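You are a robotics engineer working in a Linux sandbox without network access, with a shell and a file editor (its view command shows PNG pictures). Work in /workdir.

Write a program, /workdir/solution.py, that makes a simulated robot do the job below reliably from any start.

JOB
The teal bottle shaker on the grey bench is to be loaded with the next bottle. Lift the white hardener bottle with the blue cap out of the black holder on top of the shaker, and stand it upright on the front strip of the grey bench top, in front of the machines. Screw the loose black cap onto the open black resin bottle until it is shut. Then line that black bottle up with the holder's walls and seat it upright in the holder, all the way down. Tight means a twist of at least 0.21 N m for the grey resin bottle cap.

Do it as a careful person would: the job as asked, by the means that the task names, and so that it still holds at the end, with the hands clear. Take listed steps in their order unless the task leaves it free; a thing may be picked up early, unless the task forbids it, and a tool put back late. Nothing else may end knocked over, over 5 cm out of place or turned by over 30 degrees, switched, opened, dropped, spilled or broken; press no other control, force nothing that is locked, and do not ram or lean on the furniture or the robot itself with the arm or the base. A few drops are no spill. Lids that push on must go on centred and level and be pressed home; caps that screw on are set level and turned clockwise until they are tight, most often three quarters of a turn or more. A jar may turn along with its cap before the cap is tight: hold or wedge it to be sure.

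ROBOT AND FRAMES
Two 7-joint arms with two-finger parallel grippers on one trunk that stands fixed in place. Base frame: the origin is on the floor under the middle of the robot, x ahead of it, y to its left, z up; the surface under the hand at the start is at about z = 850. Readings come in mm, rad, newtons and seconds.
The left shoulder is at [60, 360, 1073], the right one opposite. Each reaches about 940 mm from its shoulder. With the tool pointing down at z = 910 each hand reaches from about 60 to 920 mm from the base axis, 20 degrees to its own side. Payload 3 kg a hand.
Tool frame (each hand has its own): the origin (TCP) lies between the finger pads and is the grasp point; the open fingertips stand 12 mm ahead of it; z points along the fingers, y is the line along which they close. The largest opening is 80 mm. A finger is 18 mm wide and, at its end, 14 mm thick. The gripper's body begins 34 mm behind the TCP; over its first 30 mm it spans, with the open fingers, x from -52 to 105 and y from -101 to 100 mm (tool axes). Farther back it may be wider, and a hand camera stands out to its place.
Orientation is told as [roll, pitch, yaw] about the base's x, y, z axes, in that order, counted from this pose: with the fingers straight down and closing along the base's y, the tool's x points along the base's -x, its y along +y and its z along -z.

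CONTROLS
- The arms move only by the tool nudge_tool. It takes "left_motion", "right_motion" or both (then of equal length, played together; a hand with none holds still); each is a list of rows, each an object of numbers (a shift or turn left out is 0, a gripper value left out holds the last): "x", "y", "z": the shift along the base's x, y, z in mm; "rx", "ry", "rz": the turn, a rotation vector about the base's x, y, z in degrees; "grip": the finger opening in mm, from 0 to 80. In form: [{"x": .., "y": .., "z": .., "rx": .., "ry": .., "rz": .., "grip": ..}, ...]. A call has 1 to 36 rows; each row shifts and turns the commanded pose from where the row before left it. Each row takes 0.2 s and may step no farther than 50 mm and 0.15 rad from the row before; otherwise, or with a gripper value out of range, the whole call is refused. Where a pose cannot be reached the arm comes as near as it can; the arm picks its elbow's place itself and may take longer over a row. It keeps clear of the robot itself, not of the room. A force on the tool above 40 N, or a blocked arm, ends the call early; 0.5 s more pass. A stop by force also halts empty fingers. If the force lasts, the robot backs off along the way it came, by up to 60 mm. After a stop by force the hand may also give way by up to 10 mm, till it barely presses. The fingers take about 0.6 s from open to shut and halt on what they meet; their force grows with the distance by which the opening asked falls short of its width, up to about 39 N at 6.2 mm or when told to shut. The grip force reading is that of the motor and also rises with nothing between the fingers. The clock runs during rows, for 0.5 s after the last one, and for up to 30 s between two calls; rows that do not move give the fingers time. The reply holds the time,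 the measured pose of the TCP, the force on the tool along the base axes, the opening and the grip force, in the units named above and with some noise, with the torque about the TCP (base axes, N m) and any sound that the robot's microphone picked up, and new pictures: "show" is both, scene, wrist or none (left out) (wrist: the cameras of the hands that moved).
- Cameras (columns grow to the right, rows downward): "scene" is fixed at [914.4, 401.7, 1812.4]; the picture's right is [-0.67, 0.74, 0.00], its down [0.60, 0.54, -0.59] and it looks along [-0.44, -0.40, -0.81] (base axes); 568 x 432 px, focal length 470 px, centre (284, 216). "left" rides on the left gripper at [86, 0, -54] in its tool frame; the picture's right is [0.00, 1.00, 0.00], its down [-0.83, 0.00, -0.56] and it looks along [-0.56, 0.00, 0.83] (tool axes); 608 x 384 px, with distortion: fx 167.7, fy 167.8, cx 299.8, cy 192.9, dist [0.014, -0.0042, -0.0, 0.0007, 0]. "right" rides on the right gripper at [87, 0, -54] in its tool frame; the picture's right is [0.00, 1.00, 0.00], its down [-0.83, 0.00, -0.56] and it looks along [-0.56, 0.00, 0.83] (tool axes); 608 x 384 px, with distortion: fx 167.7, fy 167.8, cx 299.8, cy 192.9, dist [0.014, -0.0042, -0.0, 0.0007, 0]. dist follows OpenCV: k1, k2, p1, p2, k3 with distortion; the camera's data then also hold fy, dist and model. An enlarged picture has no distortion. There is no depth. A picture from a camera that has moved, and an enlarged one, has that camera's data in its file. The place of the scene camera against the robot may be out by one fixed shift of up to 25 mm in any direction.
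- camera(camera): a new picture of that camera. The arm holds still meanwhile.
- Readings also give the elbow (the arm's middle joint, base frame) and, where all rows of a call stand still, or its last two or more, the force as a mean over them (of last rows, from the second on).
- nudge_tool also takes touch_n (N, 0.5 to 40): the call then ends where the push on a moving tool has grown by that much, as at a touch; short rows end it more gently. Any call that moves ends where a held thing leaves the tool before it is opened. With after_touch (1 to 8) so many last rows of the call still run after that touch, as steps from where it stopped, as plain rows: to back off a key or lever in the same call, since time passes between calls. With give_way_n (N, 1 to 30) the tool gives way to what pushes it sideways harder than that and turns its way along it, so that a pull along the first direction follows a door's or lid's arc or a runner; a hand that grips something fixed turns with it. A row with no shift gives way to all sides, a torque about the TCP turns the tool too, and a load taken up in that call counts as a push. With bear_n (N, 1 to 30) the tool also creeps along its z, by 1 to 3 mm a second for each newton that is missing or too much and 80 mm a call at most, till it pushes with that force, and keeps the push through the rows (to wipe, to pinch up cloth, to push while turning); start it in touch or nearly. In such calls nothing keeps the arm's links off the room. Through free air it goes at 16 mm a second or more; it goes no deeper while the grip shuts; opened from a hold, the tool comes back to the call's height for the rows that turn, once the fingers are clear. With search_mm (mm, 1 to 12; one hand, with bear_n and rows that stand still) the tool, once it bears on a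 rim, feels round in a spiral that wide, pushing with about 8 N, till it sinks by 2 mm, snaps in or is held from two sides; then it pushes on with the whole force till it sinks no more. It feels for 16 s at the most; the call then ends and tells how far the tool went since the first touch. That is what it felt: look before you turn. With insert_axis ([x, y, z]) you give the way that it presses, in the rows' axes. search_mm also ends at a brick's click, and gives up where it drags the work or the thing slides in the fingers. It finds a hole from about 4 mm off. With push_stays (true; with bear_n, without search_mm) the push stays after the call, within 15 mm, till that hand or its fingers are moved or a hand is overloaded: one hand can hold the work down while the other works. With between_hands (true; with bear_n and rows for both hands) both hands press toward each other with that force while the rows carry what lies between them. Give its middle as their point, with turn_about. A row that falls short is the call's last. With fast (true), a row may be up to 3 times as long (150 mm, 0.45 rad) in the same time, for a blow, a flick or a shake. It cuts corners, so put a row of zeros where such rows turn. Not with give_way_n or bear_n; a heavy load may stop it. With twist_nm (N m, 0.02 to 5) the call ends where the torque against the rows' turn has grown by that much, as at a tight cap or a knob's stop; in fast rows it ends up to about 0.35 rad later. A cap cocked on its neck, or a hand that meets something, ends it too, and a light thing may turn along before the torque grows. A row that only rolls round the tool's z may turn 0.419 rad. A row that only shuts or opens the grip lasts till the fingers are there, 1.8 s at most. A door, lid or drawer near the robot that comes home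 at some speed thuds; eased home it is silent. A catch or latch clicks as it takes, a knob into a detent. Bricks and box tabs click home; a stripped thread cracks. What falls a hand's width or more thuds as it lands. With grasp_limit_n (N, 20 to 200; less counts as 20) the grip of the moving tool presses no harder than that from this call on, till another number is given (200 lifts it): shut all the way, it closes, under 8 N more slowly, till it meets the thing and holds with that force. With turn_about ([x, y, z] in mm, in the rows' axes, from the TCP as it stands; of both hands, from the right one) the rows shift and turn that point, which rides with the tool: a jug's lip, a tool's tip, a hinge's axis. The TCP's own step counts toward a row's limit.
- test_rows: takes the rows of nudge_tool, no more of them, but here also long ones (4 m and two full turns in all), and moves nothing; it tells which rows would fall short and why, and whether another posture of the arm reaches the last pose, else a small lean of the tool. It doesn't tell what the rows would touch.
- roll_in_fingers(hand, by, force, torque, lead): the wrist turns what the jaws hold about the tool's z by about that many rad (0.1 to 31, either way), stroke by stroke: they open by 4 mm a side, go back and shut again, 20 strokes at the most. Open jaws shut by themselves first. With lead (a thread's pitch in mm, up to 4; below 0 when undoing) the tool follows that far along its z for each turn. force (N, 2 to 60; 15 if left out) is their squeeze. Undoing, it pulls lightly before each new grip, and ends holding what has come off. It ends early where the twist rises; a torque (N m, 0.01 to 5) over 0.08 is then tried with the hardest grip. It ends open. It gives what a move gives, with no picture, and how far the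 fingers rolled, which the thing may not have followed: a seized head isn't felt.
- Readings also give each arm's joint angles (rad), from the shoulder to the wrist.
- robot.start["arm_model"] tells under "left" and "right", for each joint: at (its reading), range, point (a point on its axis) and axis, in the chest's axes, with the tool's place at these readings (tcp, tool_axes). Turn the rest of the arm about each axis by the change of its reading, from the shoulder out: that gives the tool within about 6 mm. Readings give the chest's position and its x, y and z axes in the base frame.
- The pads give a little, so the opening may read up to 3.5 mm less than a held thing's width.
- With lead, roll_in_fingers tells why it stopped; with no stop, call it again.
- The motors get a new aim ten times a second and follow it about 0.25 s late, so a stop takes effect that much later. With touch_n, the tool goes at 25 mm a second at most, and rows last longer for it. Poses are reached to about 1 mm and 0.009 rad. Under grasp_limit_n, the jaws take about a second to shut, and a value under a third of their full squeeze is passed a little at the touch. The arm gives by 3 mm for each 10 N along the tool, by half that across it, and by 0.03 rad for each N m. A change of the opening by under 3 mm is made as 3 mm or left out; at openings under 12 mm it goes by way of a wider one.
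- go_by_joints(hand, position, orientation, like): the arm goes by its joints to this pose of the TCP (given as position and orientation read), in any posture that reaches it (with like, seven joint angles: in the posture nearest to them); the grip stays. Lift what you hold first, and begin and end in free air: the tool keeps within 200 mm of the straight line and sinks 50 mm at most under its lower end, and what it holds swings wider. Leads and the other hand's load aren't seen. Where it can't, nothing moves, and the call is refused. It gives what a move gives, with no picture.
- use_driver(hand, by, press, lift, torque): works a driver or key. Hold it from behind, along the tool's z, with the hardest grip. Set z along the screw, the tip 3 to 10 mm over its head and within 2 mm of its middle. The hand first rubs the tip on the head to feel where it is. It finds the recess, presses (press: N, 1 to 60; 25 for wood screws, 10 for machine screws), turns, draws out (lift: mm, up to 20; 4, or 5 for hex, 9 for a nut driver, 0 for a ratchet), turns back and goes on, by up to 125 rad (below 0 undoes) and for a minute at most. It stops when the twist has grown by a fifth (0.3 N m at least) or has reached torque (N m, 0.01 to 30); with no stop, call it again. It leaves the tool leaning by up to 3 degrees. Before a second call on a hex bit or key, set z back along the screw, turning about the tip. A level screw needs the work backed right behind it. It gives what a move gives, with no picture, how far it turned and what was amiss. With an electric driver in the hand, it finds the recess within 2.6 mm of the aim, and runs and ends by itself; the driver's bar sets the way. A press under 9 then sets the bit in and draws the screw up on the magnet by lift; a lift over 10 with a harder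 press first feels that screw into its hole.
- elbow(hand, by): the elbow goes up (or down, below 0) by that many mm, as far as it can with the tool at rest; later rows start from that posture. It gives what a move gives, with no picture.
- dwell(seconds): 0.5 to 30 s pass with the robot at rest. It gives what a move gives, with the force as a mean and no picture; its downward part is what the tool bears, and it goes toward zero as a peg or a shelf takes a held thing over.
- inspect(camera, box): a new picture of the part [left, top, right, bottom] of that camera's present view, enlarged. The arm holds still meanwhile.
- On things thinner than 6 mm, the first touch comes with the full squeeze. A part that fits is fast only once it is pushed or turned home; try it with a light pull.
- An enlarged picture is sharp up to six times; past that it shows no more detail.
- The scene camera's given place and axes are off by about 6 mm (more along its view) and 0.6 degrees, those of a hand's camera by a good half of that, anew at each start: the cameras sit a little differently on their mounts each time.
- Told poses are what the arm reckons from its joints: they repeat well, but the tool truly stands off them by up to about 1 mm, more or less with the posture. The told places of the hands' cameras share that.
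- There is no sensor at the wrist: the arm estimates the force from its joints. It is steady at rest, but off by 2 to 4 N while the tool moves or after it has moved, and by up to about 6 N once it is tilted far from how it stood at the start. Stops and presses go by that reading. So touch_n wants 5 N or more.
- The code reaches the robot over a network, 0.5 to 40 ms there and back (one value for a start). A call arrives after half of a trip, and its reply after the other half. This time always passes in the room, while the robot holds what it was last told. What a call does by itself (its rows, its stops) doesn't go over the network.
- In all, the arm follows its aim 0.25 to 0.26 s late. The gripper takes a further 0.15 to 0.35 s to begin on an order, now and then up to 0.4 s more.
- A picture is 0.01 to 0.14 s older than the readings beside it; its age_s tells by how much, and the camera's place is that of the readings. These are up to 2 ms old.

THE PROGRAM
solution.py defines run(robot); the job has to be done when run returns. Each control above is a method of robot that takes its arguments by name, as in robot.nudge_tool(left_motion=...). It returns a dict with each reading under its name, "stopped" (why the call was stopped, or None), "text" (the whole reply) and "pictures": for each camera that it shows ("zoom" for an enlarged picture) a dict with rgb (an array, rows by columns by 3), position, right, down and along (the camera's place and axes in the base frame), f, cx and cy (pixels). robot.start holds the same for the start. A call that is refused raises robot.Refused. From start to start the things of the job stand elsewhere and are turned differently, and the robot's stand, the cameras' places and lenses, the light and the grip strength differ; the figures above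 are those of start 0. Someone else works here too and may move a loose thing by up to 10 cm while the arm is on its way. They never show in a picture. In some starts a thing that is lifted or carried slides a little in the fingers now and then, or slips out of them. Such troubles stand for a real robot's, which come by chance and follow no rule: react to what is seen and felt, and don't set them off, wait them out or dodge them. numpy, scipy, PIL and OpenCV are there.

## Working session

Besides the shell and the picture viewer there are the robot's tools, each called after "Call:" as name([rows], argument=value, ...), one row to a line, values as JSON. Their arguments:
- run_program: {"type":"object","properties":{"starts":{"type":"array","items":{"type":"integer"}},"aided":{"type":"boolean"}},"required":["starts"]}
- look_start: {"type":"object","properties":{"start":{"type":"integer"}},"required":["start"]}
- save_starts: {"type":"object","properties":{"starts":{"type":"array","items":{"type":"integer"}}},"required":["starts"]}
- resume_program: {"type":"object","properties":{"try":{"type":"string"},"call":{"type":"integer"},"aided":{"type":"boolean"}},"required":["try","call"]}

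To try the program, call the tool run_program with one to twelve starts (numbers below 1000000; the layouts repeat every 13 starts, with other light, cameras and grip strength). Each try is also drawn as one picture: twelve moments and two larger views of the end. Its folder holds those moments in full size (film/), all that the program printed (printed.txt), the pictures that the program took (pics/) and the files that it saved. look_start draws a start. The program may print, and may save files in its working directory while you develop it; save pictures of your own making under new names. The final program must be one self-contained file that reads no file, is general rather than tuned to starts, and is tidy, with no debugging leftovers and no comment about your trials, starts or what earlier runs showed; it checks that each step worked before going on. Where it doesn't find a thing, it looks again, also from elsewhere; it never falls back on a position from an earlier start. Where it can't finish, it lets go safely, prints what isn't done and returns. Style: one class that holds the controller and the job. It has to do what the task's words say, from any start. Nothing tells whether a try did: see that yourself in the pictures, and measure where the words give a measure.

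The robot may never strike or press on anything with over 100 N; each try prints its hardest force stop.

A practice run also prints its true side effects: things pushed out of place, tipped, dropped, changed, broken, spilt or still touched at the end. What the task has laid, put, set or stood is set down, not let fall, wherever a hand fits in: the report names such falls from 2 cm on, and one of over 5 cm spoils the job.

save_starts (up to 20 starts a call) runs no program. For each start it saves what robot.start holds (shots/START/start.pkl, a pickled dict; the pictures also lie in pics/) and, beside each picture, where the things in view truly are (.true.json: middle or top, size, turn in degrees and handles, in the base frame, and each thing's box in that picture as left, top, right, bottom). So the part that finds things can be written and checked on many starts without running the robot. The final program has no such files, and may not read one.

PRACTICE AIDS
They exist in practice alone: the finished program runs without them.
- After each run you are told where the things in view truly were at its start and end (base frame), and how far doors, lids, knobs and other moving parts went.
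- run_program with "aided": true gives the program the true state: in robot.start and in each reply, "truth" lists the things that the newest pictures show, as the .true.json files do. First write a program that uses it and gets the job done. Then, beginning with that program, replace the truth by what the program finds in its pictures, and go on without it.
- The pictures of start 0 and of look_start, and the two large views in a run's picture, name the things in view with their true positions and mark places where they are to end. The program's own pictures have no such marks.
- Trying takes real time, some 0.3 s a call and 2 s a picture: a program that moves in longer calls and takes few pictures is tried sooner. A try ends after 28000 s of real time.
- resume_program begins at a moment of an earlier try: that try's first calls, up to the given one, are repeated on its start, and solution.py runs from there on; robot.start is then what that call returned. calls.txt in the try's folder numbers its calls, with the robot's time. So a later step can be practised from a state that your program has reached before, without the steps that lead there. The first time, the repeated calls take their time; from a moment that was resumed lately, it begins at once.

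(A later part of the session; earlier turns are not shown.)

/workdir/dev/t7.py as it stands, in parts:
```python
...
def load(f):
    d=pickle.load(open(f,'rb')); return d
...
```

Call:
run_program(starts=[207,208,209,210,211,212,213,214,215,216], aided=true)

```text
start 207: the program ran to its end; ended at 213 s after 151 calls; force stops 0; side effects: none; picture: runs/015_start207/film.png
truly, at the start (base frame, mm): hardener bottle middle [790.0, -140.0, 1020.0], turned 90.0 degrees; resin bench front edge top [560.0, 410.0, 850.0], turned -90.0 degrees; grey resin bottle middle [562.0, -35.0, 934.0], turned 48.0 degrees; ultrasonic cleaner lid middle [804.0, 180.0, 1005.0], turned to -0.0 degrees (shut 0.0, open 95.0); hardener bottle cap middle [790.0, -140.0, 1087.0], turned 90.0 degrees; curing chamber door middle [712.0, 516.0, 1044.0], turned to 0.0 degrees (shut 0.0, open 110.0); ultrasonic cleaner power switch middle [723.0, 250.0, 902.0], turned to -7.0 degrees (shut -7.0, open 7.0); ultrasonic cleaner clean button middle [724.0, 205.0, 898.0], slid to -0.0 (shut 0.0, open 3.0); sooty hot end middle [570.0, 200.0, 873.0], turned -90.0 degrees; sooty hot end middle [570.0, 130.0, 873.0], turned -90.0 degrees; grey resin bottle cap middle [550.0, -200.0, 860.0], turned 90.0 degrees; stirring stick middle [696.0, -410.0, 920.0], turned 90.0 degrees; washed resin castle middle [560.0, 460.0, 882.0], turned -90.0 degrees
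truly, at the end (base frame, mm): hardener bottle middle [561.0, 289.0, 924.0], turned 126.0 degrees; resin bench front edge top [560.0, 410.0, 850.0], turned -90.0 degrees; grey resin bottle middle [790.0, -138.0, 1030.0], turned 89.0 degrees; bottle shaker holder well top [790.0, -140.0, 946.0], turned -90.0 degrees; hardener bottle cap middle [561.0, 289.0, 991.0], turned 126.0 degrees; sooty hot end middle [570.0, 130.0, 873.0], turned -90.0 degrees; sooty hot end middle [570.0, 200.0, 873.0], turned -90.0 degrees; ultrasonic cleaner lid middle [804.0, 180.0, 1005.0], turned to -0.0 degrees (shut 0.0, open 95.0); ultrasonic cleaner clean button middle [724.0, 205.0, 898.0], slid to -0.0 (shut 0.0, open 3.0); ultrasonic cleaner power switch middle [723.0, 250.0, 902.0], turned to -7.0 degrees (shut -7.0, open 7.0); washed resin rabbit middle [564.0, 560.0, 882.0], turned -90.0 degrees
truly, parts that move: ultrasonic cleaner lid turns from 0 (shut) to 95 (open) degrees: -0 at the start, -0 to -0 on the way, -0 at the end; curing chamber door turns from 0 (shut) to 110 (open) degrees: 0 at the start, 0 to 0 on the way, 0 at the end; ultrasonic cleaner power switch turns from -7 (shut) to 7 (open) degrees: -7 at the start, -7 to -7 on the way, -7 at the end; ultrasonic cleaner clean button slides from 0 (shut) to 3 (open) mm: -0 at the start, -0 to -0 on the way, -0 at the end; bottle shaker power switch turns from -7 (shut) to 7 (open) degrees: -7 at the start, -7 to -7 on the way, -7 at the end; bottle shaker mix button slides from 0 (shut) to 3 (open) mm: -0 at the start, -0 to -0 on the way, -0 at the end; bottle shaker holder slides from -8 (shut) to 8 (open) mm: -0 at the start, -0 to -0 on the way, 0 at the end; vacuum pot power switch turns from -7 (shut) to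 7 (open) degrees: -7 at the start, -7 to -7 on the way, -7 at the end
The shaker is loaded.

start 208: the program ran to its end; ended at 219 s after 151 calls; force stops 0; side effects: none; picture: runs/015_start208/film.png
truly, at the start (base frame, mm): hardener bottle middle [789.0, -198.0, 1020.0], turned -97.0 degrees; resin bench front edge top [560.0, 360.0, 850.0], turned -90.0 degrees; grey resin bottle middle [589.0, -120.0, 934.0], turned 54.0 degrees; ultrasonic cleaner lid middle [804.0, 130.0, 1005.0], turned to -0.0 degrees (shut 0.0, open 95.0); hardener bottle cap middle [789.0, -198.0, 1087.0], turned -97.0 degrees; sooty hot end middle [570.0, 80.0, 873.0], turned -90.0 degrees; sooty hot end middle [570.0, 150.0, 873.0], turned -90.0 degrees; stirring stick middle [696.0, -460.0, 920.0], turned 90.0 degrees; ultrasonic cleaner clean button middle [724.0, 155.0, 898.0], slid to -0.0 (shut 0.0, open 3.0); grey resin bottle cap middle [550.0, -250.0, 860.0], turned 90.0 degrees; ultrasonic cleaner power switch middle [724.0, 200.0, 902.0], turned to -7.0 degrees (shut -7.0, open 7.0); mixing cup middle [570.0, -530.0, 893.0], turned -110.0 degrees; stirrer pot middle [680.0, -460.0, 890.0], turned 90.0 degrees; bottle shaker plug middle [740.0, -345.0, 882.0], turned 90.0 degrees; bottle shaker mix button middle [695.0, -175.0, 898.0], slid to -0.0 (shut 0.0, open 3.0); bottle shaker holder middle [790.0, -190.0, 960.0], slid to -0.0 (shut -8.0, open 8.0)
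truly, at the end (base frame, mm): hardener bottle middle [560.0, 239.0, 924.0], turned -59.0 degrees; resin bench front edge top [560.0, 360.0, 850.0], turned -90.0 degrees; grey resin bottle middle [795.0, -189.0, 1030.0], turned 88.0 degrees; hardener bottle cap middle [560.0, 239.0, 991.0], turned -59.0 degrees; sooty hot end middle [570.0, 150.0, 873.0], turned -90.0 degrees; sooty hot end middle [570.0, 80.0, 873.0], turned -90.0 degrees; ultrasonic cleaner lid middle [804.0, 130.0, 1005.0], turned to -0.0 degrees (shut 0.0, open 95.0); ultrasonic cleaner clean button middle [724.0, 155.0, 898.0], slid to -0.0 (shut 0.0, open 3.0); ultrasonic cleaner power switch middle [724.0, 200.0, 902.0], turned to -7.0 degrees (shut -7.0, open 7.0); curing chamber door middle [712.0, 466.0, 1044.0], turned to 0.0 degrees (shut 0.0, open 110.0); washed resin rabbit middle [564.0, 510.0, 882.0], turned -90.0 degrees
truly, parts that move: ultrasonic cleaner lid turns from 0 (shut) to 95 (open) degrees: -0 at the start, -0 to -0 on the way, -0 at the end; ultrasonic cleaner clean button slides from 0 (shut) to 3 (open) mm: -0 at the start, -0 to -0 on the way, -0 at the end; ultrasonic cleaner power switch turns from -7 (shut) to 7 (open) degrees: -7 at the start, -7 to -7 on the way, -7 at the end; bottle shaker mix button slides from 0 (shut) to 3 (open) mm: -0 at the start, -0 to -0 on the way, -0 at the end; bottle shaker holder slides from -8 (shut) to 8 (open) mm: -0 at the start, -0 to -0 on the way, 0 at the end; bottle shaker power switch turns from -7 (shut) to 7 (open) degrees: -7 at the start, -7 to -7 on the way, -7 at the end; vacuum pot power switch turns from -7 (shut) to 7 (open) degrees: -7 at the start, -7 to -7 on the way, -7 at the end; curing chamber door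 turns from 0 (shut) to 110 (open) degrees: 0 at the start, 0 to 0 on the way, 0 at the end
The shaker is loaded.

start 209: the program ran to its end; ended at 231 s after 152 calls; force stops 0; side effects: none; picture: runs/015_start209/film.png
truly, at the start (base frame, mm): hardener bottle middle [840.0, -190.0, 1020.0], turned 90.0 degrees; resin bench front edge top [610.0, 360.0, 850.0], turned -90.0 degrees; grey resin bottle middle [631.0, -104.0, 934.0], turned 169.0 degrees; hardener bottle cap middle [840.0, -190.0, 1087.0], turned 90.0 degrees; grey resin bottle cap middle [600.0, -250.0, 860.0], turned 90.0 degrees; stirring stick middle [746.0, -460.0, 920.0], turned 90.0 degrees; sooty hot end middle [620.0, 150.0, 873.0], turned -90.0 degrees; bottle shaker mix button middle [745.0, -175.0, 898.0], slid to -0.0 (shut 0.0, open 3.0); sooty hot end middle [620.0, 80.0, 873.0], turned -90.0 degrees; bottle shaker plug middle [790.0, -345.0, 882.0], turned 90.0 degrees; mixing cup middle [620.0, -530.0, 893.0], turned -110.0 degrees; stirrer pot middle [730.0, -460.0, 890.0], turned 90.0 degrees; bottle shaker holder middle [840.0, -190.0, 960.0], slid to -0.0 (shut -8.0, open 8.0); bottle shaker power switch middle [745.0, -135.0, 902.0], turned to -7.0 degrees (shut -7.0, open 7.0); ultrasonic cleaner lid middle [854.0, 130.0, 1005.0], turned to -0.0 degrees (shut 0.0, open 95.0); ultrasonic cleaner clean button middle [774.0, 155.0, 898.0], slid to -0.0 (shut 0.0, open 3.0)
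truly, at the end (base frame, mm): hardener bottle middle [612.0, 240.0, 924.0], turned 125.0 degrees; resin bench front edge top [610.0, 360.0, 850.0], turned -90.0 degrees; grey resin bottle middle [837.0, -191.0, 1030.0], turned -178.0 degrees; bottle shaker holder well top [840.0, -190.0, 946.0], turned -90.0 degrees; hardener bottle cap middle [612.0, 240.0, 991.0], turned 125.0 degrees; sooty hot end middle [620.0, 150.0, 873.0], turned -90.0 degrees; sooty hot end middle [620.0, 80.0, 873.0], turned -90.0 degrees; ultrasonic cleaner lid middle [854.0, 130.0, 1005.0], turned to -0.0 degrees (shut 0.0, open 95.0); ultrasonic cleaner clean button middle [774.0, 155.0, 898.0], slid to -0.0 (shut 0.0, open 3.0); ultrasonic cleaner power switch middle [774.0, 200.0, 902.0], turned to -7.0 degrees (shut -7.0, open 7.0)
truly, parts that move: bottle shaker mix button slides from 0 (shut) to 3 (open) mm: -0 at the start, -0 to -0 on the way, -0 at the end; bottle shaker holder slides from -8 (shut) to 8 (open) mm: -0 at the start, -0 to -0 on the way, 0 at the end; bottle shaker power switch turns from -7 (shut) to 7 (open) degrees: -7 at the start, -7 to -7 on the way, -7 at the end; ultrasonic cleaner lid turns from 0 (shut) to 95 (open) degrees: -0 at the start, -0 to -0 on the way, -0 at the end; ultrasonic cleaner clean button slides from 0 (shut) to 3 (open) mm: -0 at the start, -0 to -0 on the way, -0 at the end; vacuum pot power switch turns from -7 (shut) to 7 (open) degrees: -7 at the start, -7 to -7 on the way, -7 at the end; ultrasonic cleaner power switch turns from -7 (shut) to 7 (open) degrees: -7 at the start, -7 to -7 on the way, -7 at the end; curing chamber door turns from 0 (shut) to 110 (open) degrees: 0 at the start, 0 to 0 on the way, 0 at the end
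The shaker is loaded.

start 210: the program ran to its end; ended at 216 s after 151 calls; force stops 0; side effects: none; picture: runs/015_start210/film.png
truly, at the start (base frame, mm): hardener bottle middle [790.0, -190.0, 1020.0], turned 90.0 degrees; resin bench front edge top [560.0, 360.0, 850.0], turned -90.0 degrees; grey resin bottle middle [565.0, -104.0, 934.0], turned -26.0 degrees; hardener bottle cap middle [790.0, -190.0, 1087.0], turned 90.0 degrees; ultrasonic cleaner lid middle [804.0, 130.0, 1005.0], turned to -0.0 degrees (shut 0.0, open 95.0); grey resin bottle cap middle [550.0, -250.0, 860.0], turned 90.0 degrees; bottle shaker holder middle [790.0, -190.0, 960.0], slid to -0.0 (shut -8.0, open 8.0); bottle shaker mix button middle [695.0, -175.0, 898.0], slid to -0.0 (shut 0.0, open 3.0); stirring stick middle [696.0, -460.0, 920.0], turned 90.0 degrees; bottle shaker power switch middle [695.0, -135.0, 902.0], turned to -7.0 degrees (shut -7.0, open 7.0); bottle shaker plug middle [740.0, -345.0, 882.0], turned 90.0 degrees; stirrer pot middle [680.0, -460.0, 890.0], turned 90.0 degrees; ultrasonic cleaner power switch middle [724.0, 200.0, 902.0], turned to -7.0 degrees (shut -7.0, open 7.0); ultrasonic cleaner clean button middle [724.0, 155.0, 898.0], slid to -0.0 (shut 0.0, open 3.0); bottle shaker middle [790.0, -190.0, 892.0], turned -90.0 degrees; mixing cup middle [570.0, -530.0, 893.0], turned -110.0 degrees
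truly, at the end (base frame, mm): hardener bottle middle [560.0, 236.0, 924.0], turned 127.0 degrees; resin bench front edge top [560.0, 360.0, 850.0], turned -90.0 degrees; grey resin bottle middle [787.0, -189.0, 1030.0], turned 2.0 degrees; hardener bottle cap middle [560.0, 236.0, 991.0], turned 127.0 degrees; sooty hot end middle [570.0, 150.0, 873.0], turned -90.0 degrees; sooty hot end middle [570.0, 80.0, 873.0], turned -90.0 degrees; ultrasonic cleaner lid middle [804.0, 130.0, 1005.0], turned to -0.0 degrees (shut 0.0, open 95.0); ultrasonic cleaner clean button middle [724.0, 155.0, 898.0], slid to -0.0 (shut 0.0, open 3.0); ultrasonic cleaner power switch middle [724.0, 200.0, 902.0], turned to -7.0 degrees (shut -7.0, open 7.0); curing chamber door middle [712.0, 466.0, 1044.0], turned to 0.0 degrees (shut 0.0, open 110.0); washed resin rabbit middle [564.0, 510.0, 882.0], turned -90.0 degrees
truly, parts that move: ultrasonic cleaner lid turns from 0 (shut) to 95 (open) degrees: -0 at the start, -0 to -0 on the way, -0 at the end; bottle shaker holder slides from -8 (shut) to 8 (open) mm: -0 at the start, -0 to -0 on the way, -0 at the end; bottle shaker mix button slides from 0 (shut) to 3 (open) mm: -0 at the start, -0 to -0 on the way, -0 at the end; bottle shaker power switch turns from -7 (shut) to 7 (open) degrees: -7 at the start, -7 to -7 on the way, -7 at the end; ultrasonic cleaner power switch turns from -7 (shut) to 7 (open) degrees: -7 at the start, -7 to -7 on the way, -7 at the end; ultrasonic cleaner clean button slides from 0 (shut) to 3 (open) mm: -0 at the start, -0 to -0 on the way, -0 at the end; vacuum pot power switch turns from -7 (shut) to 7 (open) degrees: -7 at the start, -7 to -7 on the way, -7 at the end; curing chamber door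 turns from 0 (shut) to 110 (open) degrees: 0 at the start, 0 to 0 on the way, 0 at the end
The shaker is loaded.

start 211: the program ran to its end; ended at 222 s after 157 calls; force stops 0; side effects: none; picture: runs/015_start211/film.png
truly, at the start (base frame, mm): hardener bottle middle [740.0, -190.0, 1020.0], turned 90.0 degrees; resin bench front edge top [510.0, 360.0, 850.0], turned -90.0 degrees; grey resin bottle middle [517.0, -115.0, 934.0], turned 100.0 degrees; hardener bottle cap middle [740.0, -190.0, 1087.0], turned 90.0 degrees; ultrasonic cleaner lid middle [754.0, 130.0, 1005.0], turned to -0.0 degrees (shut 0.0, open 95.0); grey resin bottle cap middle [500.0, -250.0, 860.0], turned 90.0 degrees; stirring stick middle [646.0, -460.0, 920.0], turned 90.0 degrees; bottle shaker plug middle [690.0, -345.0, 882.0], turned 90.0 degrees; bottle shaker holder middle [740.0, -190.0, 960.0], slid to -0.0 (shut -8.0, open 8.0); bottle shaker mix button middle [645.0, -175.0, 898.0], slid to -0.0 (shut 0.0, open 3.0); stirrer pot middle [630.0, -460.0, 890.0], turned 90.0 degrees; bottle shaker power switch middle [645.0, -135.0, 902.0], turned to -7.0 degrees (shut -7.0, open 7.0); mixing cup middle [520.0, -530.0, 893.0], turned -110.0 degrees; curing chamber door middle [662.0, 466.0, 1044.0], turned to 0.0 degrees (shut 0.0, open 110.0); ultrasonic cleaner power switch middle [673.0, 200.0, 902.0], turned to -7.0 degrees (shut -7.0, open 7.0); ultrasonic cleaner clean button middle [674.0, 155.0, 898.0], slid to -0.0 (shut 0.0, open 3.0)
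truly, at the end (base frame, mm): hardener bottle middle [511.0, 234.0, 924.0], turned 129.0 degrees; resin bench front edge top [510.0, 360.0, 850.0], turned -90.0 degrees; grey resin bottle middle [740.0, -191.0, 1030.0], turned 89.0 degrees; hardener bottle cap middle [511.0, 234.0, 991.0], turned 129.0 degrees; sooty hot end middle [520.0, 150.0, 873.0], turned -90.0 degrees; ultrasonic cleaner lid middle [754.0, 130.0, 1005.0], turned to -0.0 degrees (shut 0.0, open 95.0); sooty hot end middle [520.0, 80.0, 873.0], turned -90.0 degrees; ultrasonic cleaner power switch middle [673.0, 200.0, 902.0], turned to -7.0 degrees (shut -7.0, open 7.0); ultrasonic cleaner clean button middle [674.0, 155.0, 898.0], slid to -0.0 (shut 0.0, open 3.0); curing chamber door middle [662.0, 466.0, 1044.0], turned to 0.0 degrees (shut 0.0, open 110.0); washed resin rabbit middle [514.0, 510.0, 882.0], turned -90.0 degrees; washed resin castle middle [510.0, 410.0, 882.0], turned -90.0 degrees
truly, parts that move: ultrasonic cleaner lid turns from 0 (shut) to 95 (open) degrees: -0 at the start, -0 to -0 on the way, -0 at the end; bottle shaker holder slides from -8 (shut) to 8 (open) mm: -0 at the start, -0 to -0 on the way, -0 at the end; bottle shaker mix button slides from 0 (shut) to 3 (open) mm: -0 at the start, -0 to -0 on the way, -0 at the end; bottle shaker power switch turns from -7 (shut) to 7 (open) degrees: -7 at the start, -7 to -7 on the way, -7 at the end; curing chamber door turns from 0 (shut) to 110 (open) degrees: 0 at the start, 0 to 0 on the way, 0 at the end; ultrasonic cleaner power switch turns from -7 (shut) to 7 (open) degrees: -7 at the start, -7 to -7 on the way, -7 at the end; ultrasonic cleaner clean button slides from 0 (shut) to 3 (open) mm: -0 at the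 start, -0 to -0 on the way, -0 at the end; vacuum pot power switch turns from -7 (shut) to 7 (open) degrees: -7 at the start, -7 to -7 on the way, -7 at the end
The shaker is loaded.

start 212: the program ran to its end; ended at 213 s after 151 calls; force stops 0; side effects: none; picture: runs/015_start212/film.png
truly, at the start (base frame, mm): hardener bottle middle [790.0, -190.0, 1020.0], turned 90.0 degrees; resin bench front edge top [560.0, 360.0, 850.0], turned -90.0 degrees; grey resin bottle middle [564.0, -86.0, 934.0], turned -156.0 degrees; bottle shaker holder well top [790.0, -190.0, 946.0], turned -90.0 degrees; ultrasonic cleaner lid middle [804.0, 130.0, 1005.0], turned to -0.0 degrees (shut 0.0, open 95.0); curing chamber door middle [712.0, 466.0, 1044.0], turned to 0.0 degrees (shut 0.0, open 110.0); ultrasonic cleaner power switch middle [724.0, 200.0, 902.0], turned to -7.0 degrees (shut -7.0, open 7.0); ultrasonic cleaner clean button middle [724.0, 155.0, 898.0], slid to -0.0 (shut 0.0, open 3.0); grey resin bottle cap middle [550.0, -250.0, 860.0], turned 90.0 degrees; sooty hot end middle [570.0, 150.0, 873.0], turned -90.0 degrees; hardener bottle cap middle [790.0, -190.0, 1087.0], turned 90.0 degrees; sooty hot end middle [570.0, 80.0, 873.0], turned -90.0 degrees; mixing cup middle [570.0, -530.0, 893.0], turned -110.0 degrees; stirring stick middle [696.0, -460.0, 920.0], turned 90.0 degrees; washed resin castle middle [560.0, 410.0, 882.0], turned -90.0 degrees; curing chamber cure button middle [705.0, 462.0, 896.0], slid to -0.0 (shut 0.0, open 3.0)
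truly, at the end (base frame, mm): hardener bottle middle [560.0, 236.0, 924.0], turned 127.0 degrees; resin bench front edge top [560.0, 360.0, 850.0], turned -90.0 degrees; grey resin bottle middle [790.0, -190.0, 1030.0], turned -178.0 degrees; bottle shaker holder well top [790.0, -190.0, 946.0], turned -90.0 degrees; hardener bottle cap middle [560.0, 236.0, 991.0], turned 127.0 degrees; sooty hot end middle [570.0, 150.0, 873.0], turned -90.0 degrees; sooty hot end middle [570.0, 80.0, 873.0], turned -90.0 degrees; ultrasonic cleaner lid middle [804.0, 130.0, 1005.0], turned to -0.0 degrees (shut 0.0, open 95.0); ultrasonic cleaner clean button middle [724.0, 155.0, 898.0], slid to -0.0 (shut 0.0, open 3.0); ultrasonic cleaner power switch middle [724.0, 200.0, 902.0], turned to -7.0 degrees (shut -7.0, open 7.0); curing chamber door middle [712.0, 466.0, 1044.0], turned to 0.0 degrees (shut 0.0, open 110.0); washed resin rabbit middle [564.0, 510.0, 882.0], turned -90.0 degrees
truly, parts that move: ultrasonic cleaner lid turns from 0 (shut) to 95 (open) degrees: -0 at the start, -0 to -0 on the way, -0 at the end; curing chamber door turns from 0 (shut) to 110 (open) degrees: 0 at the start, 0 to 0 on the way, 0 at the end; ultrasonic cleaner power switch turns from -7 (shut) to 7 (open) degrees: -7 at the start, -7 to -7 on the way, -7 at the end; ultrasonic cleaner clean button slides from 0 (shut) to 3 (open) mm: -0 at the start, -0 to -0 on the way, -0 at the end; curing chamber cure button slides from 0 (shut) to 3 (open) mm: -0 at the start, -0 to -0 on the way, -0 at the end; bottle shaker mix button slides from 0 (shut) to 3 (open) mm: -0 at the start, -0 to -0 on the way, -0 at the end; bottle shaker power switch turns from -7 (shut) to 7 (open) degrees: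 -7 at the start, -7 to -7 on the way, -7 at the end; bottle shaker holder slides from -8 (shut) to 8 (open) mm: -0 at the start, -0 to -0 on the way, 0 at the end
The shaker is loaded.

start 213: the program ran to its end; ended at 216 s after 150 calls; force stops 0; side effects: none; picture: runs/015_start213/film.png
truly, at the start (base frame, mm): hardener bottle middle [792.0, -234.0, 1020.0], turned -165.0 degrees; resin bench front edge top [560.0, 310.0, 850.0], turned -90.0 degrees; grey resin bottle middle [554.0, -168.0, 934.0], turned 165.0 degrees; ultrasonic cleaner lid middle [804.0, 80.0, 1005.0], turned to -0.0 degrees (shut 0.0, open 95.0); hardener bottle cap middle [792.0, -234.0, 1087.0], turned -165.0 degrees; ultrasonic cleaner clean button middle [724.0, 105.0, 898.0], slid to -0.0 (shut 0.0, open 3.0); ultrasonic cleaner power switch middle [724.0, 150.0, 902.0], turned to -7.0 degrees (shut -7.0, open 7.0); sooty hot end middle [570.0, 100.0, 873.0], turned -90.0 degrees; sooty hot end middle [570.0, 30.0, 873.0], turned -90.0 degrees; curing chamber door middle [712.0, 416.0, 1044.0], turned to 0.0 degrees (shut 0.0, open 110.0); grey resin bottle cap middle [550.0, -300.0, 860.0], turned 90.0 degrees; bottle shaker mix button middle [695.0, -225.0, 898.0], slid to -0.0 (shut 0.0, open 3.0); bottle shaker power switch middle [695.0, -185.0, 902.0], turned to -7.0 degrees (shut -7.0, open 7.0); bottle shaker holder middle [790.0, -240.0, 960.0], slid to -0.0 (shut -8.0, open 8.0)
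truly, at the end (base frame, mm): hardener bottle middle [560.0, 187.0, 924.0], turned -128.0 degrees; resin bench front edge top [560.0, 310.0, 850.0], turned -90.0 degrees; grey resin bottle middle [789.0, -244.0, 1030.0], turned -178.0 degrees; hardener bottle cap middle [560.0, 187.0, 991.0], turned -128.0 degrees; sooty hot end middle [570.0, 100.0, 873.0], turned -90.0 degrees; ultrasonic cleaner lid middle [804.0, 80.0, 1005.0], turned to -0.0 degrees (shut 0.0, open 95.0); sooty hot end middle [570.0, 30.0, 873.0], turned -90.0 degrees; ultrasonic cleaner power switch middle [724.0, 150.0, 902.0], turned to -7.0 degrees (shut -7.0, open 7.0); ultrasonic cleaner clean button middle [724.0, 105.0, 898.0], slid to -0.0 (shut 0.0, open 3.0); curing chamber door middle [712.0, 416.0, 1044.0], turned to 0.0 degrees (shut 0.0, open 110.0); washed resin castle middle [560.0, 360.0, 882.0], turned -90.0 degrees
truly, parts that move: ultrasonic cleaner lid turns from 0 (shut) to 95 (open) degrees: -0 at the start, -0 to -0 on the way, -0 at the end; ultrasonic cleaner clean button slides from 0 (shut) to 3 (open) mm: -0 at the start, -0 to -0 on the way, -0 at the end; ultrasonic cleaner power switch turns from -7 (shut) to 7 (open) degrees: -7 at the start, -7 to -7 on the way, -7 at the end; curing chamber door turns from 0 (shut) to 110 (open) degrees: 0 at the start, 0 to 0 on the way, 0 at the end; bottle shaker mix button slides from 0 (shut) to 3 (open) mm: -0 at the start, -0 to -0 on the way, -0 at the end; bottle shaker power switch turns from -7 (shut) to 7 (open) degrees: -7 at the start, -7 to -7 on the way, -7 at the end; bottle shaker holder slides from -8 (shut) to 8 (open) mm: -0 at the start, -0 to -0 on the way, 0 at the end; vacuum pot power switch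 turns from -7 (shut) to 7 (open) degrees: -7 at the start, -7 to -7 on the way, -7 at the end
The shaker is loaded.

start 214: the program ran to its end; ended at 143 s after 126 calls; force stops 0; side effects: grey resin/cap tipped; picture: runs/015_start214/film.png
truly, at the start (base frame, mm): hardener bottle middle [840.0, -190.0, 1020.0], turned 90.0 degrees; resin bench front edge top [610.0, 360.0, 850.0], turned -90.0 degrees; grey resin bottle middle [640.0, -98.0, 934.0], turned 62.0 degrees; sooty hot end middle [620.0, 150.0, 873.0], turned -90.0 degrees; sooty hot end middle [620.0, 80.0, 873.0], turned -90.0 degrees; hardener bottle cap middle [840.0, -190.0, 1087.0], turned 90.0 degrees; ultrasonic cleaner lid middle [854.0, 130.0, 1005.0], turned to -0.0 degrees (shut 0.0, open 95.0); ultrasonic cleaner power switch middle [774.0, 200.0, 902.0], turned to -7.0 degrees (shut -7.0, open 7.0); ultrasonic cleaner clean button middle [774.0, 155.0, 898.0], slid to -0.0 (shut 0.0, open 3.0); grey resin bottle cap middle [600.0, -250.0, 860.0], turned 90.0 degrees; stirring stick middle [746.0, -460.0, 920.0], turned 90.0 degrees; mixing cup middle [620.0, -530.0, 893.0], turned -110.0 degrees; curing chamber door middle [762.0, 466.0, 1044.0], turned to 0.0 degrees (shut 0.0, open 110.0); washed resin castle middle [610.0, 410.0, 882.0], turned -90.0 degrees; stirrer pot middle [730.0, -460.0, 890.0], turned 90.0 degrees
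truly, at the end (base frame, mm): hardener bottle middle [612.0, 239.0, 924.0], turned 125.0 degrees; resin bench front edge top [610.0, 360.0, 850.0], turned -90.0 degrees; grey resin bottle middle [640.0, -98.0, 934.0], turned 62.0 degrees; bottle shaker holder well top [840.0, -190.0, 946.0], turned -90.0 degrees; bottle shaker holder middle [840.0, -190.0, 960.0], slid to -0.0 (shut -8.0, open 8.0); bottle shaker mix button middle [745.0, -175.0, 898.0], slid to -0.0 (shut 0.0, open 3.0); bottle shaker power switch middle [745.0, -135.0, 902.0], turned to -7.0 degrees (shut -7.0, open 7.0); bottle shaker plug middle [790.0, -345.0, 882.0], turned 90.0 degrees; grey resin bottle cap middle [689.0, -255.0, 860.0], turned 64.0 degrees; bottle shaker middle [840.0, -190.0, 892.0], turned -90.0 degrees; stirring stick middle [746.0, -460.0, 920.0], turned 90.0 degrees; stirrer pot middle [730.0, -460.0, 890.0], turned 90.0 degrees; bottle shaker cord middle [880.0, -316.0, 865.0]; vacuum pot power switch middle [825.0, -495.0, 905.0], turned to -7.0 degrees (shut -7.0, open 7.0); mixing cup middle [620.0, -530.0, 893.0], turned -110.0 degrees; vacuum pot lid middle [938.0, -590.0, 1074.0], turned to -0.0 degrees (shut 0.0, open 100.0)
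truly, parts that move: ultrasonic cleaner lid turns from 0 (shut) to 95 (open) degrees: -0 at the start, -0 to -0 on the way, -0 at the end; ultrasonic cleaner power switch turns from -7 (shut) to 7 (open) degrees: -7 at the start, -7 to -7 on the way, -7 at the end; ultrasonic cleaner clean button slides from 0 (shut) to 3 (open) mm: -0 at the start, -0 to -0 on the way, -0 at the end; curing chamber door turns from 0 (shut) to 110 (open) degrees: 0 at the start, 0 to 0 on the way, 0 at the end; bottle shaker power switch turns from -7 (shut) to 7 (open) degrees: -7 at the start, -7 to -7 on the way, -7 at the end; bottle shaker mix button slides from 0 (shut) to 3 (open) mm: -0 at the start, -0 to -0 on the way, -0 at the end; bottle shaker holder slides from -8 (shut) to 8 (open) mm: -0 at the start, -0 to -0 on the way, -0 at the end; vacuum pot power switch turns from -7 (shut) to 7 (open) degrees: -7 at the start, -7 to -7 on the way, -7 at the end
Could not screw the cap onto the resin bottle: the black cap slipped out of the fingers
Could not screw the cap onto the resin bottle: the black cap slipped out of the fingers
Could not screw the cap onto the resin bottle: there is no room for the hand at the cap
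Could not screw the cap onto the resin bottle: there is no room for the hand at the cap
Could not screw the cap onto the resin bottle: there is no room for the hand at the cap
Not done: screw the cap onto the resin bottle; seat the resin bottle in the holder; see that the hardener still stands on the strip

start 215: the program ran to its end; ended at 225 s after 165 calls; force stops 0; side effects: none; picture: runs/015_start215/film.png
truly, at the start (base frame, mm): hardener bottle middle [740.0, -190.0, 1020.0], turned 90.0 degrees; resin bench front edge top [510.0, 360.0, 850.0], turned -90.0 degrees; grey resin bottle middle [533.0, -105.0, 934.0], turned -131.0 degrees; hardener bottle cap middle [740.0, -190.0, 1087.0], turned 90.0 degrees; ultrasonic cleaner lid middle [754.0, 130.0, 1005.0], turned to -0.0 degrees (shut 0.0, open 95.0); sooty hot end middle [520.0, 150.0, 873.0], turned -90.0 degrees; ultrasonic cleaner power switch middle [674.0, 200.0, 902.0], turned to -7.0 degrees (shut -7.0, open 7.0); ultrasonic cleaner clean button middle [674.0, 155.0, 898.0], slid to -0.0 (shut 0.0, open 3.0); sooty hot end middle [520.0, 80.0, 873.0], turned -90.0 degrees; bottle shaker holder middle [740.0, -190.0, 960.0], slid to -0.0 (shut -8.0, open 8.0); bottle shaker mix button middle [645.0, -175.0, 898.0], slid to -0.0 (shut 0.0, open 3.0); stirring stick middle [646.0, -460.0, 920.0], turned 90.0 degrees; bottle shaker plug middle [690.0, -345.0, 882.0], turned 90.0 degrees; curing chamber door middle [662.0, 466.0, 1044.0], turned to 0.0 degrees (shut 0.0, open 110.0); bottle shaker power switch middle [645.0, -135.0, 902.0], turned to -7.0 degrees (shut -7.0, open 7.0); grey resin bottle cap middle [500.0, -250.0, 860.0], turned 90.0 degrees
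truly, at the end (base frame, mm): hardener bottle middle [510.0, 237.0, 924.0], turned 129.0 degrees; resin bench front edge top [510.0, 360.0, 850.0], turned -90.0 degrees; grey resin bottle middle [739.0, -191.0, 1030.0], turned -90.0 degrees; hardener bottle cap middle [510.0, 237.0, 991.0], turned 129.0 degrees; sooty hot end middle [520.0, 150.0, 873.0], turned -90.0 degrees; ultrasonic cleaner lid middle [754.0, 130.0, 1005.0], turned to -0.0 degrees (shut 0.0, open 95.0); sooty hot end middle [520.0, 80.0, 873.0], turned -90.0 degrees; ultrasonic cleaner power switch middle [674.0, 200.0, 902.0], turned to -7.0 degrees (shut -7.0, open 7.0); ultrasonic cleaner clean button middle [674.0, 155.0, 898.0], slid to -0.0 (shut 0.0, open 3.0); curing chamber door middle [662.0, 466.0, 1044.0], turned to 0.0 degrees (shut 0.0, open 110.0); washed resin rabbit middle [514.0, 510.0, 882.0], turned -90.0 degrees; washed resin castle middle [510.0, 410.0, 882.0], turned -90.0 degrees
truly, parts that move: ultrasonic cleaner lid turns from 0 (shut) to 95 (open) degrees: -0 at the start, -0 to -0 on the way, -0 at the end; ultrasonic cleaner power switch turns from -7 (shut) to 7 (open) degrees: -7 at the start, -7 to -7 on the way, -7 at the end; ultrasonic cleaner clean button slides from 0 (shut) to 3 (open) mm: -0 at the start, -0 to -0 on the way, -0 at the end; bottle shaker holder slides from -8 (shut) to 8 (open) mm: -0 at the start, -0 to -0 on the way, 0 at the end; bottle shaker mix button slides from 0 (shut) to 3 (open) mm: -0 at the start, -0 to -0 on the way, -0 at the end; curing chamber door turns from 0 (shut) to 110 (open) degrees: 0 at the start, 0 to 0 on the way, 0 at the end; bottle shaker power switch turns from -7 (shut) to 7 (open) degrees: -7 at the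 start, -7 to -7 on the way, -7 at the end; vacuum pot power switch turns from -7 (shut) to 7 (open) degrees: -7 at the start, -7 to -7 on the way, -7 at the end
Could not seat the resin bottle in the holder: the resin bottle does not stand where it is expected
The shaker is loaded.

start 216: the program ran to its end; ended at 230 s after 157 calls; force stops 0; side effects: none; picture: runs/015_start216/film.png
truly, at the start (base frame, mm): hardener bottle middle [740.0, -190.0, 1020.0], turned 90.0 degrees; resin bench front edge top [510.0, 360.0, 850.0], turned -90.0 degrees; grey resin bottle middle [532.0, -93.0, 934.0], turned 99.0 degrees; ultrasonic cleaner lid middle [754.0, 130.0, 1005.0], turned to -0.0 degrees (shut 0.0, open 95.0); ultrasonic cleaner clean button middle [674.0, 155.0, 898.0], slid to -0.0 (shut 0.0, open 3.0); ultrasonic cleaner power switch middle [673.0, 200.0, 902.0], turned to -7.0 degrees (shut -7.0, open 7.0); sooty hot end middle [520.0, 150.0, 873.0], turned -90.0 degrees; sooty hot end middle [520.0, 80.0, 873.0], turned -90.0 degrees; curing chamber door middle [662.0, 466.0, 1044.0], turned to 0.0 degrees (shut 0.0, open 110.0); hardener bottle cap middle [740.0, -190.0, 1087.0], turned 90.0 degrees; grey resin bottle cap middle [500.0, -250.0, 860.0], turned 90.0 degrees; bottle shaker power switch middle [645.0, -135.0, 902.0], turned to -7.0 degrees (shut -7.0, open 7.0); washed resin castle middle [510.0, 410.0, 882.0], turned -90.0 degrees; stirring stick middle [646.0, -460.0, 920.0], turned 90.0 degrees; bottle shaker mix button middle [645.0, -175.0, 898.0], slid to -0.0 (shut 0.0, open 3.0); bottle shaker holder middle [740.0, -190.0, 960.0], slid to -0.0 (shut -8.0, open 8.0)
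truly, at the end (base frame, mm): hardener bottle middle [511.0, 237.0, 924.0], turned 129.0 degrees; resin bench front edge top [510.0, 360.0, 850.0], turned -90.0 degrees; grey resin bottle middle [741.0, -191.0, 1030.0], turned 88.0 degrees; hardener bottle cap middle [511.0, 237.0, 991.0], turned 129.0 degrees; sooty hot end middle [520.0, 150.0, 873.0], turned -90.0 degrees; ultrasonic cleaner lid middle [754.0, 130.0, 1005.0], turned to -0.0 degrees (shut 0.0, open 95.0); sooty hot end middle [520.0, 80.0, 873.0], turned -90.0 degrees; ultrasonic cleaner power switch middle [673.0, 200.0, 902.0], turned to -7.0 degrees (shut -7.0, open 7.0); ultrasonic cleaner clean button middle [674.0, 155.0, 898.0], slid to -0.0 (shut 0.0, open 3.0); curing chamber door middle [662.0, 466.0, 1044.0], turned to 0.0 degrees (shut 0.0, open 110.0); washed resin rabbit middle [514.0, 510.0, 882.0], turned -90.0 degrees; washed resin castle middle [510.0, 410.0, 882.0], turned -90.0 degrees
truly, parts that move: ultrasonic cleaner lid turns from 0 (shut) to 95 (open) degrees: -0 at the start, -0 to -0 on the way, -0 at the end; ultrasonic cleaner clean button slides from 0 (shut) to 3 (open) mm: -0 at the start, -0 to -0 on the way, -0 at the end; ultrasonic cleaner power switch turns from -7 (shut) to 7 (open) degrees: -7 at the start, -7 to -7 on the way, -7 at the end; curing chamber door turns from 0 (shut) to 110 (open) degrees: 0 at the start, 0 to 0 on the way, 0 at the end; bottle shaker power switch turns from -7 (shut) to 7 (open) degrees: -7 at the start, -7 to -7 on the way, -7 at the end; bottle shaker mix button slides from 0 (shut) to 3 (open) mm: -0 at the start, -0 to -0 on the way, -0 at the end; bottle shaker holder slides from -8 (shut) to 8 (open) mm: -0 at the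 start, -0.2 to -0 on the way, -0.1 at the end; vacuum pot power switch turns from -7 (shut) to 7 (open) degrees: -7 at the start, -7 to -7 on the way, -7 at the end
The shaker is loaded.
```

```bash
cd /workdir; python dev/sum.py | cut -c1-700
```

```text
015_start207 {worst 0.29 [4, 4]} {spot [561.6 288.7 ] [560.0, 410.0]} <990.5> 
   [79 91s] SLID grey resin bottle cap [ 0.1  1.1 -4.3 20. ] was [ 0.4 -1.3 -4.3  0. ] tcp [ 562.9 -154.1 1185.3]
   
   [91 106s] SLID grey resin bottle cap [-0.2 -0.4 -4.5  0. ] was [ 0.1  1.1 -4.3 20. ] tcp [ 562.2  -33.6 1185.5]
   <1019.3> <rolled: 4.625 tight> <twist row 3> {-41.88 -43.0} <1109.2> LOADED
015_start208 {worst 0.19 [4, 4]} {spot [560.7 238.1 ] [560.0, 360.0]} <990.7> 
   [79 92s] SLID grey resin bottle cap [ 0.1  2.6 -4.7 20. ] was [-0.4  1.4 -4.8  0. ] tcp [ 590.9 -240.6 1185.7]
   
   [91 107s] SLID grey resin bottle cap [ 0.4  1.  -5.2  0. ] was [ 0.1  2.6 -4.7 20. ] tcp [ 589.6 -121.  1185.2]
   <1033.> <search [-0.7, -1.4, -13.5]> <rolled: 4.643 tight> <twist row 7> {-36.00 -37.0} (pick #26 bottle s0.53 e3 t1.1) 
   [136 198s] SLID grey resin bottle [  3.6   1.6 -78.5   1. ] was [  3.5  -1.3 -78.    0. ] tcp [ 610.4 -190.6 1184.5]
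   <1108.5> LOADED
015_start209 {worst 0.24 [4, 4]} {spot [611.5 237.8 ] [610.0, 360.0]} <990.6> 
   [79 92s] SLID grey resin bottle cap [ 0.5  1.7 -5.2 20. ] was [ 0.4  0.2 -5.2  0. ] tcp [ 630.5 -223.7 1185.2]
   
   [91 108s] SLID grey resin bottle cap [ 0.3 -0.6 -4.8  0. ] was [ 0.5  1.7 -5.2 20. ] tcp [ 630.7 -103.4 1184.8]
   <1032.7> <search [1.6, -1.2, 0.0]> <rolled: 4.363 tight> <twist row 4> {-282.8 79.0} <1108.1> LOADED
015_start210 (survey #4 bottle s0.56 e2 t0.8) {worst 0.31 [4, 4]} {spot [559.9 237.3 ] [560.0, 360.0]} <991.4> 
   [79 93s] SLID grey resin bottle cap [-0.2  0.7 -4.4 20. ] was [ 0.2 -1.  -4.9  0. ] tcp [ 566.2 -223.7 1185.4]
   
   [91 109s] SLID grey resin bottle cap [ 0.1 -1.3 -4.9  0. ] was [-0.2  0.7 -4.4 20. ] tcp [ 563.9 -101.7 1184.9]
   <1021.6> <rolled: 4.625 tight> <twist row 4> {-117.3 -116.0} <1108.> LOADED
015_start211 {worst 0.27 [4, 4]} {spot [509.8 235.  ] [510.0, 360.0]} <991.1> 
   [80 92s] SLID grey resin bottle cap [-0.6  1.3 -5.2 20. ] was [-0.6 -0.7 -4.9  0. ] tcp [ 517.6 -236.3 1185.2]
   
   [92 108s] SLID grey resin bottle cap [ 0.3 -0.3 -7.7  0. ] was [-0.6  1.3 -5.2 20. ] tcp [ 517.7 -114.7 1184.7]
   <1021.9> <rolled: 4.643 tight> <twist row 3> {None 6.0} {6.0213 6.0} <1108.2> LOADED
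015_start212 (survey #4 bottle s0.58 e3 t0.9) {worst 0.28 [4, 4]} {spot [560.9 235.8 ] [560.0, 360.0]} <991.2> 
   [79 92s] SLID grey resin bottle cap [ 0.5  2.3 -5.  20. ] was [-0.7  0.1 -5.2  0. ] tcp [ 564.5 -206.3 1185. ]
   
   [91 107s] SLID grey resin bottle cap [ 0.   0.2 -4.9  0. ] was [ 0.5  2.3 -5.  20. ] tcp [ 564.   -86.2 1184.9]
   <1019.6> <rolled: 4.643 tight> <twist row 4> {-248.0 -247.0} <1108.6> LOADED
015_start213 {worst 0.17 [4, 4]} {spot [560.6 185.6 ] [560.0, 310.0]} <991.8> 
   [79 93s] SLID grey resin bottle cap [-0.2  1.  -4.6 20. ] was [-0.3 -0.2 -4.3  1. ] tcp [ 554.2 -288.  1184.6]
   
   [91 108s] SLID grey resin bottle cap [-0.2  0.1 -4.6  0. ] was [-0.2  1.  -4.6 20. ] tcp [ 553.2 -169.1 1185.6]
   <1018.9> <rolled: 4.643 tight> <twist row 3> {-287.1 74.0} <1108.7> LOADED
015_start214 {worst 0.21 [4, 4]} {spot [611.5 239.3 ] [610.0, 360.0]} <990.8> 
   [78 89s] SLID grey resin bottle cap [   8.3   -2.  -303.1    8. ] was [ 0.2  0.7 -4.   0. ] tcp [ 599.7 -251.  1185.1]
   
   [78 89s] nudge_tool shut_bottle>pick_cap>pick>rise [ 599.7 -251.  1185.1] w 0.0 ['heard: thud', 'stopped in row 14 (right hand): the held thing left the tool; the commanded pose is now the measured on
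   
   [78 89s] PRINT Could not screw the cap onto the resin bottle: the black cap slipped out of the fingers
   
   [97 115s] SLID grey resin bottle cap [  17.7   14.7 -319.3  164. ] was [  0.5  -0.7  -5.1 179. ] tcp [ 672.3 -270.7 1184.3]
   
   [97 115s] nudge_tool shut_bottle>pick_cap>pick>rise [ 672.3 -270.7 1184.3] w 0.0 ['heard: thud', 'stopped in row 13 (right hand): the held thing left the tool; the commanded pose is now the measured o
   
   [97 115s] PRINT Could not screw the cap onto the resin bottle: the black cap slipped out of the fingers
   
   [107 126s] PRINT Could not screw the cap onto the resin bottle: there is no room for the hand at the cap
   
   [116 134s] PRINT Could not screw the cap onto the resin bottle: there is no room for the hand at the cap
   
   [125 141s] PRINT Could not screw the cap onto the resin bottle: there is no room for the hand at the cap
   
   [126 143s] PRINT Not done: screw the cap onto the resin bottle; seat the resin bottle in the holder; see that the hardener still stands on the strip
  
015_start215 {worst 0.28 [4, 4]} {spot [508.4 234.8 ] [510.0, 360.0]} <991.4> 
   [79 90s] SLID grey resin bottle cap [ 0.5  1.2 -5.2 20. ] was [ 0.1 -0.3 -5.4  0. ] tcp [ 532.5 -225.2 1185.2]
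   
   [91 106s] SLID grey resin bottle cap [-0.2 -0.2 -5.6  0. ] was [ 0.5  1.2 -5.2 20. ] tcp [ 532.2 -104.8 1184.6]
   <1019.5> <rolled: 4.643 tight> <twist row 5> 
   [109 155s] NOW grey resin bottle [ 535. -101.  934.] was [ 533. -105.  934.] tilt 0
   {-220.4 -221.0} (pick #26 bottle s0.41 e2 t0.2) 
   [131 181s] PRINT Could not seat the resin bottle in the holder: the resin bottle does not stand where it is expected
   {-220.5 -221.0} (pick #29 bottle s0.53 e1 t0.3) <1108.2> LOADED
015_start216 {worst 0.25 [4, 4]} {spot [511.  235.6 ] [510.0, 360.0]} <990.7> 
   [79 93s] SLID grey resin bottle cap [ 0.3  2.7 -4.8 20. ] was [-0.6  0.9 -4.8  0. ] tcp [ 532.7 -214.7 1184.8]
   
   [91 109s] SLID grey resin bottle cap [-0.1  0.8 -5.6  1. ] was [ 0.3  2.7 -4.8 20. ] tcp [ 531.1  -93.8 1185.6]
   <1033.1> <search [-0.1, -1.5, -13.4]> <rolled: 4.643 tight> <twist row 6> {None 6.0} {6.9429 6.0} <1107.5> LOADED
```

```bash
cd /workdir
grep -E "black cap" runs/015_start214/log.txt | grep fit | cut -c1-170 | tail -9; python - <<'E'
import pickle,glob,cv2,numpy as np
ims=[]
for f in sorted(glob.glob('/workdir/runs/015_start214/f*.pkl')):
    d=pickle.load(open(f,'rb'))
    if d['shape']['name']=='the black cap' and 'pick_cap' in d['where']:
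        ims.append(cv2.resize(d['pic']['rgb'],(400,253))); w=d['wide']['rgb']
ims=ims[:5]+[cv2.resize(w,(400,253))]
im=np.vstack([np.hstack(ims[:3]),np.hstack(ims[3:6])])
cv2.imwrite('/workdir/v/a.png',(255*(im[...,::-1]/255.)**0.7).astype(np.uint8))
E
```

```text
[23 22s] fit7 survey>locate black cap [ 599.5 -252.   851.8] d0 [1.  0.8 1.8] tilt 0.4 sup 1.00 err [-0.6 -2.1  1.8] ttilt 0
[30 27s] fit9 survey>locate black cap [ 598.6 -251.8  851.8] d0 [1.2 1.1 1.8] tilt 0.4 sup 1.00 err [-1.4 -1.9  1.8] ttilt 0
[67 74s] fit16 shut_bottle>pick_cap>find>locate black cap [ 599.7 -249.6  849.6] d0 [ 1.3  1.2 -0.4] tilt 0.8 sup 1.00 err [-0.4  0.2 -0.4] ttilt 0
[74 80s] fit18 shut_bottle>pick_cap>pick>confirm>locate black cap [ 600.6 -250.3  850.7] d0 [ 1.1 -0.6  0.7] tilt 0.1 sup 1.00 err [ 0.7 -0.4  0.7] ttilt 0
[84 95s] fit19 shut_bottle>pick_cap>find>locate black cap [ 673.1 -270.2  849.4] d0 [ 1.4  0.8 -0.6] tilt 0.3 sup 1.00 err [-0.  -0.2 -0.6] ttilt 180
[93 107s] fit21 shut_bottle>pick_cap>pick>confirm>locate black cap [ 672.5 -271.2  851.1] d0 [-0.5 -1.   1.1] tilt 0.2 sup 1.00 err [-0.4 -1.2  1.1] ttilt 180
[103 123s] fit22 shut_bottle>pick_cap>find>locate black cap [ 688.7 -254.9  849.6] d0 [ 1.4  0.8 -0.4] tilt 0.6 sup 1.00 err [-0.3 -0.  -0.4] ttilt 180
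[112 130s] fit24 shut_bottle>pick_cap>find>locate black cap [ 688.3 -255.1  850.2] d0 [ 1.6 -0.1  0.2] tilt 0.9 sup 1.00 err [-0.8 -0.3  0.2] ttilt 180
[121 138s] fit26 shut_bottle>pick_cap>find>locate black cap [ 688.3 -254.7  850.1] d0 [1.1 1.6 0.1] tilt 1.0 sup 1.00 err [-0.8  0.   0.1] ttilt 180
```

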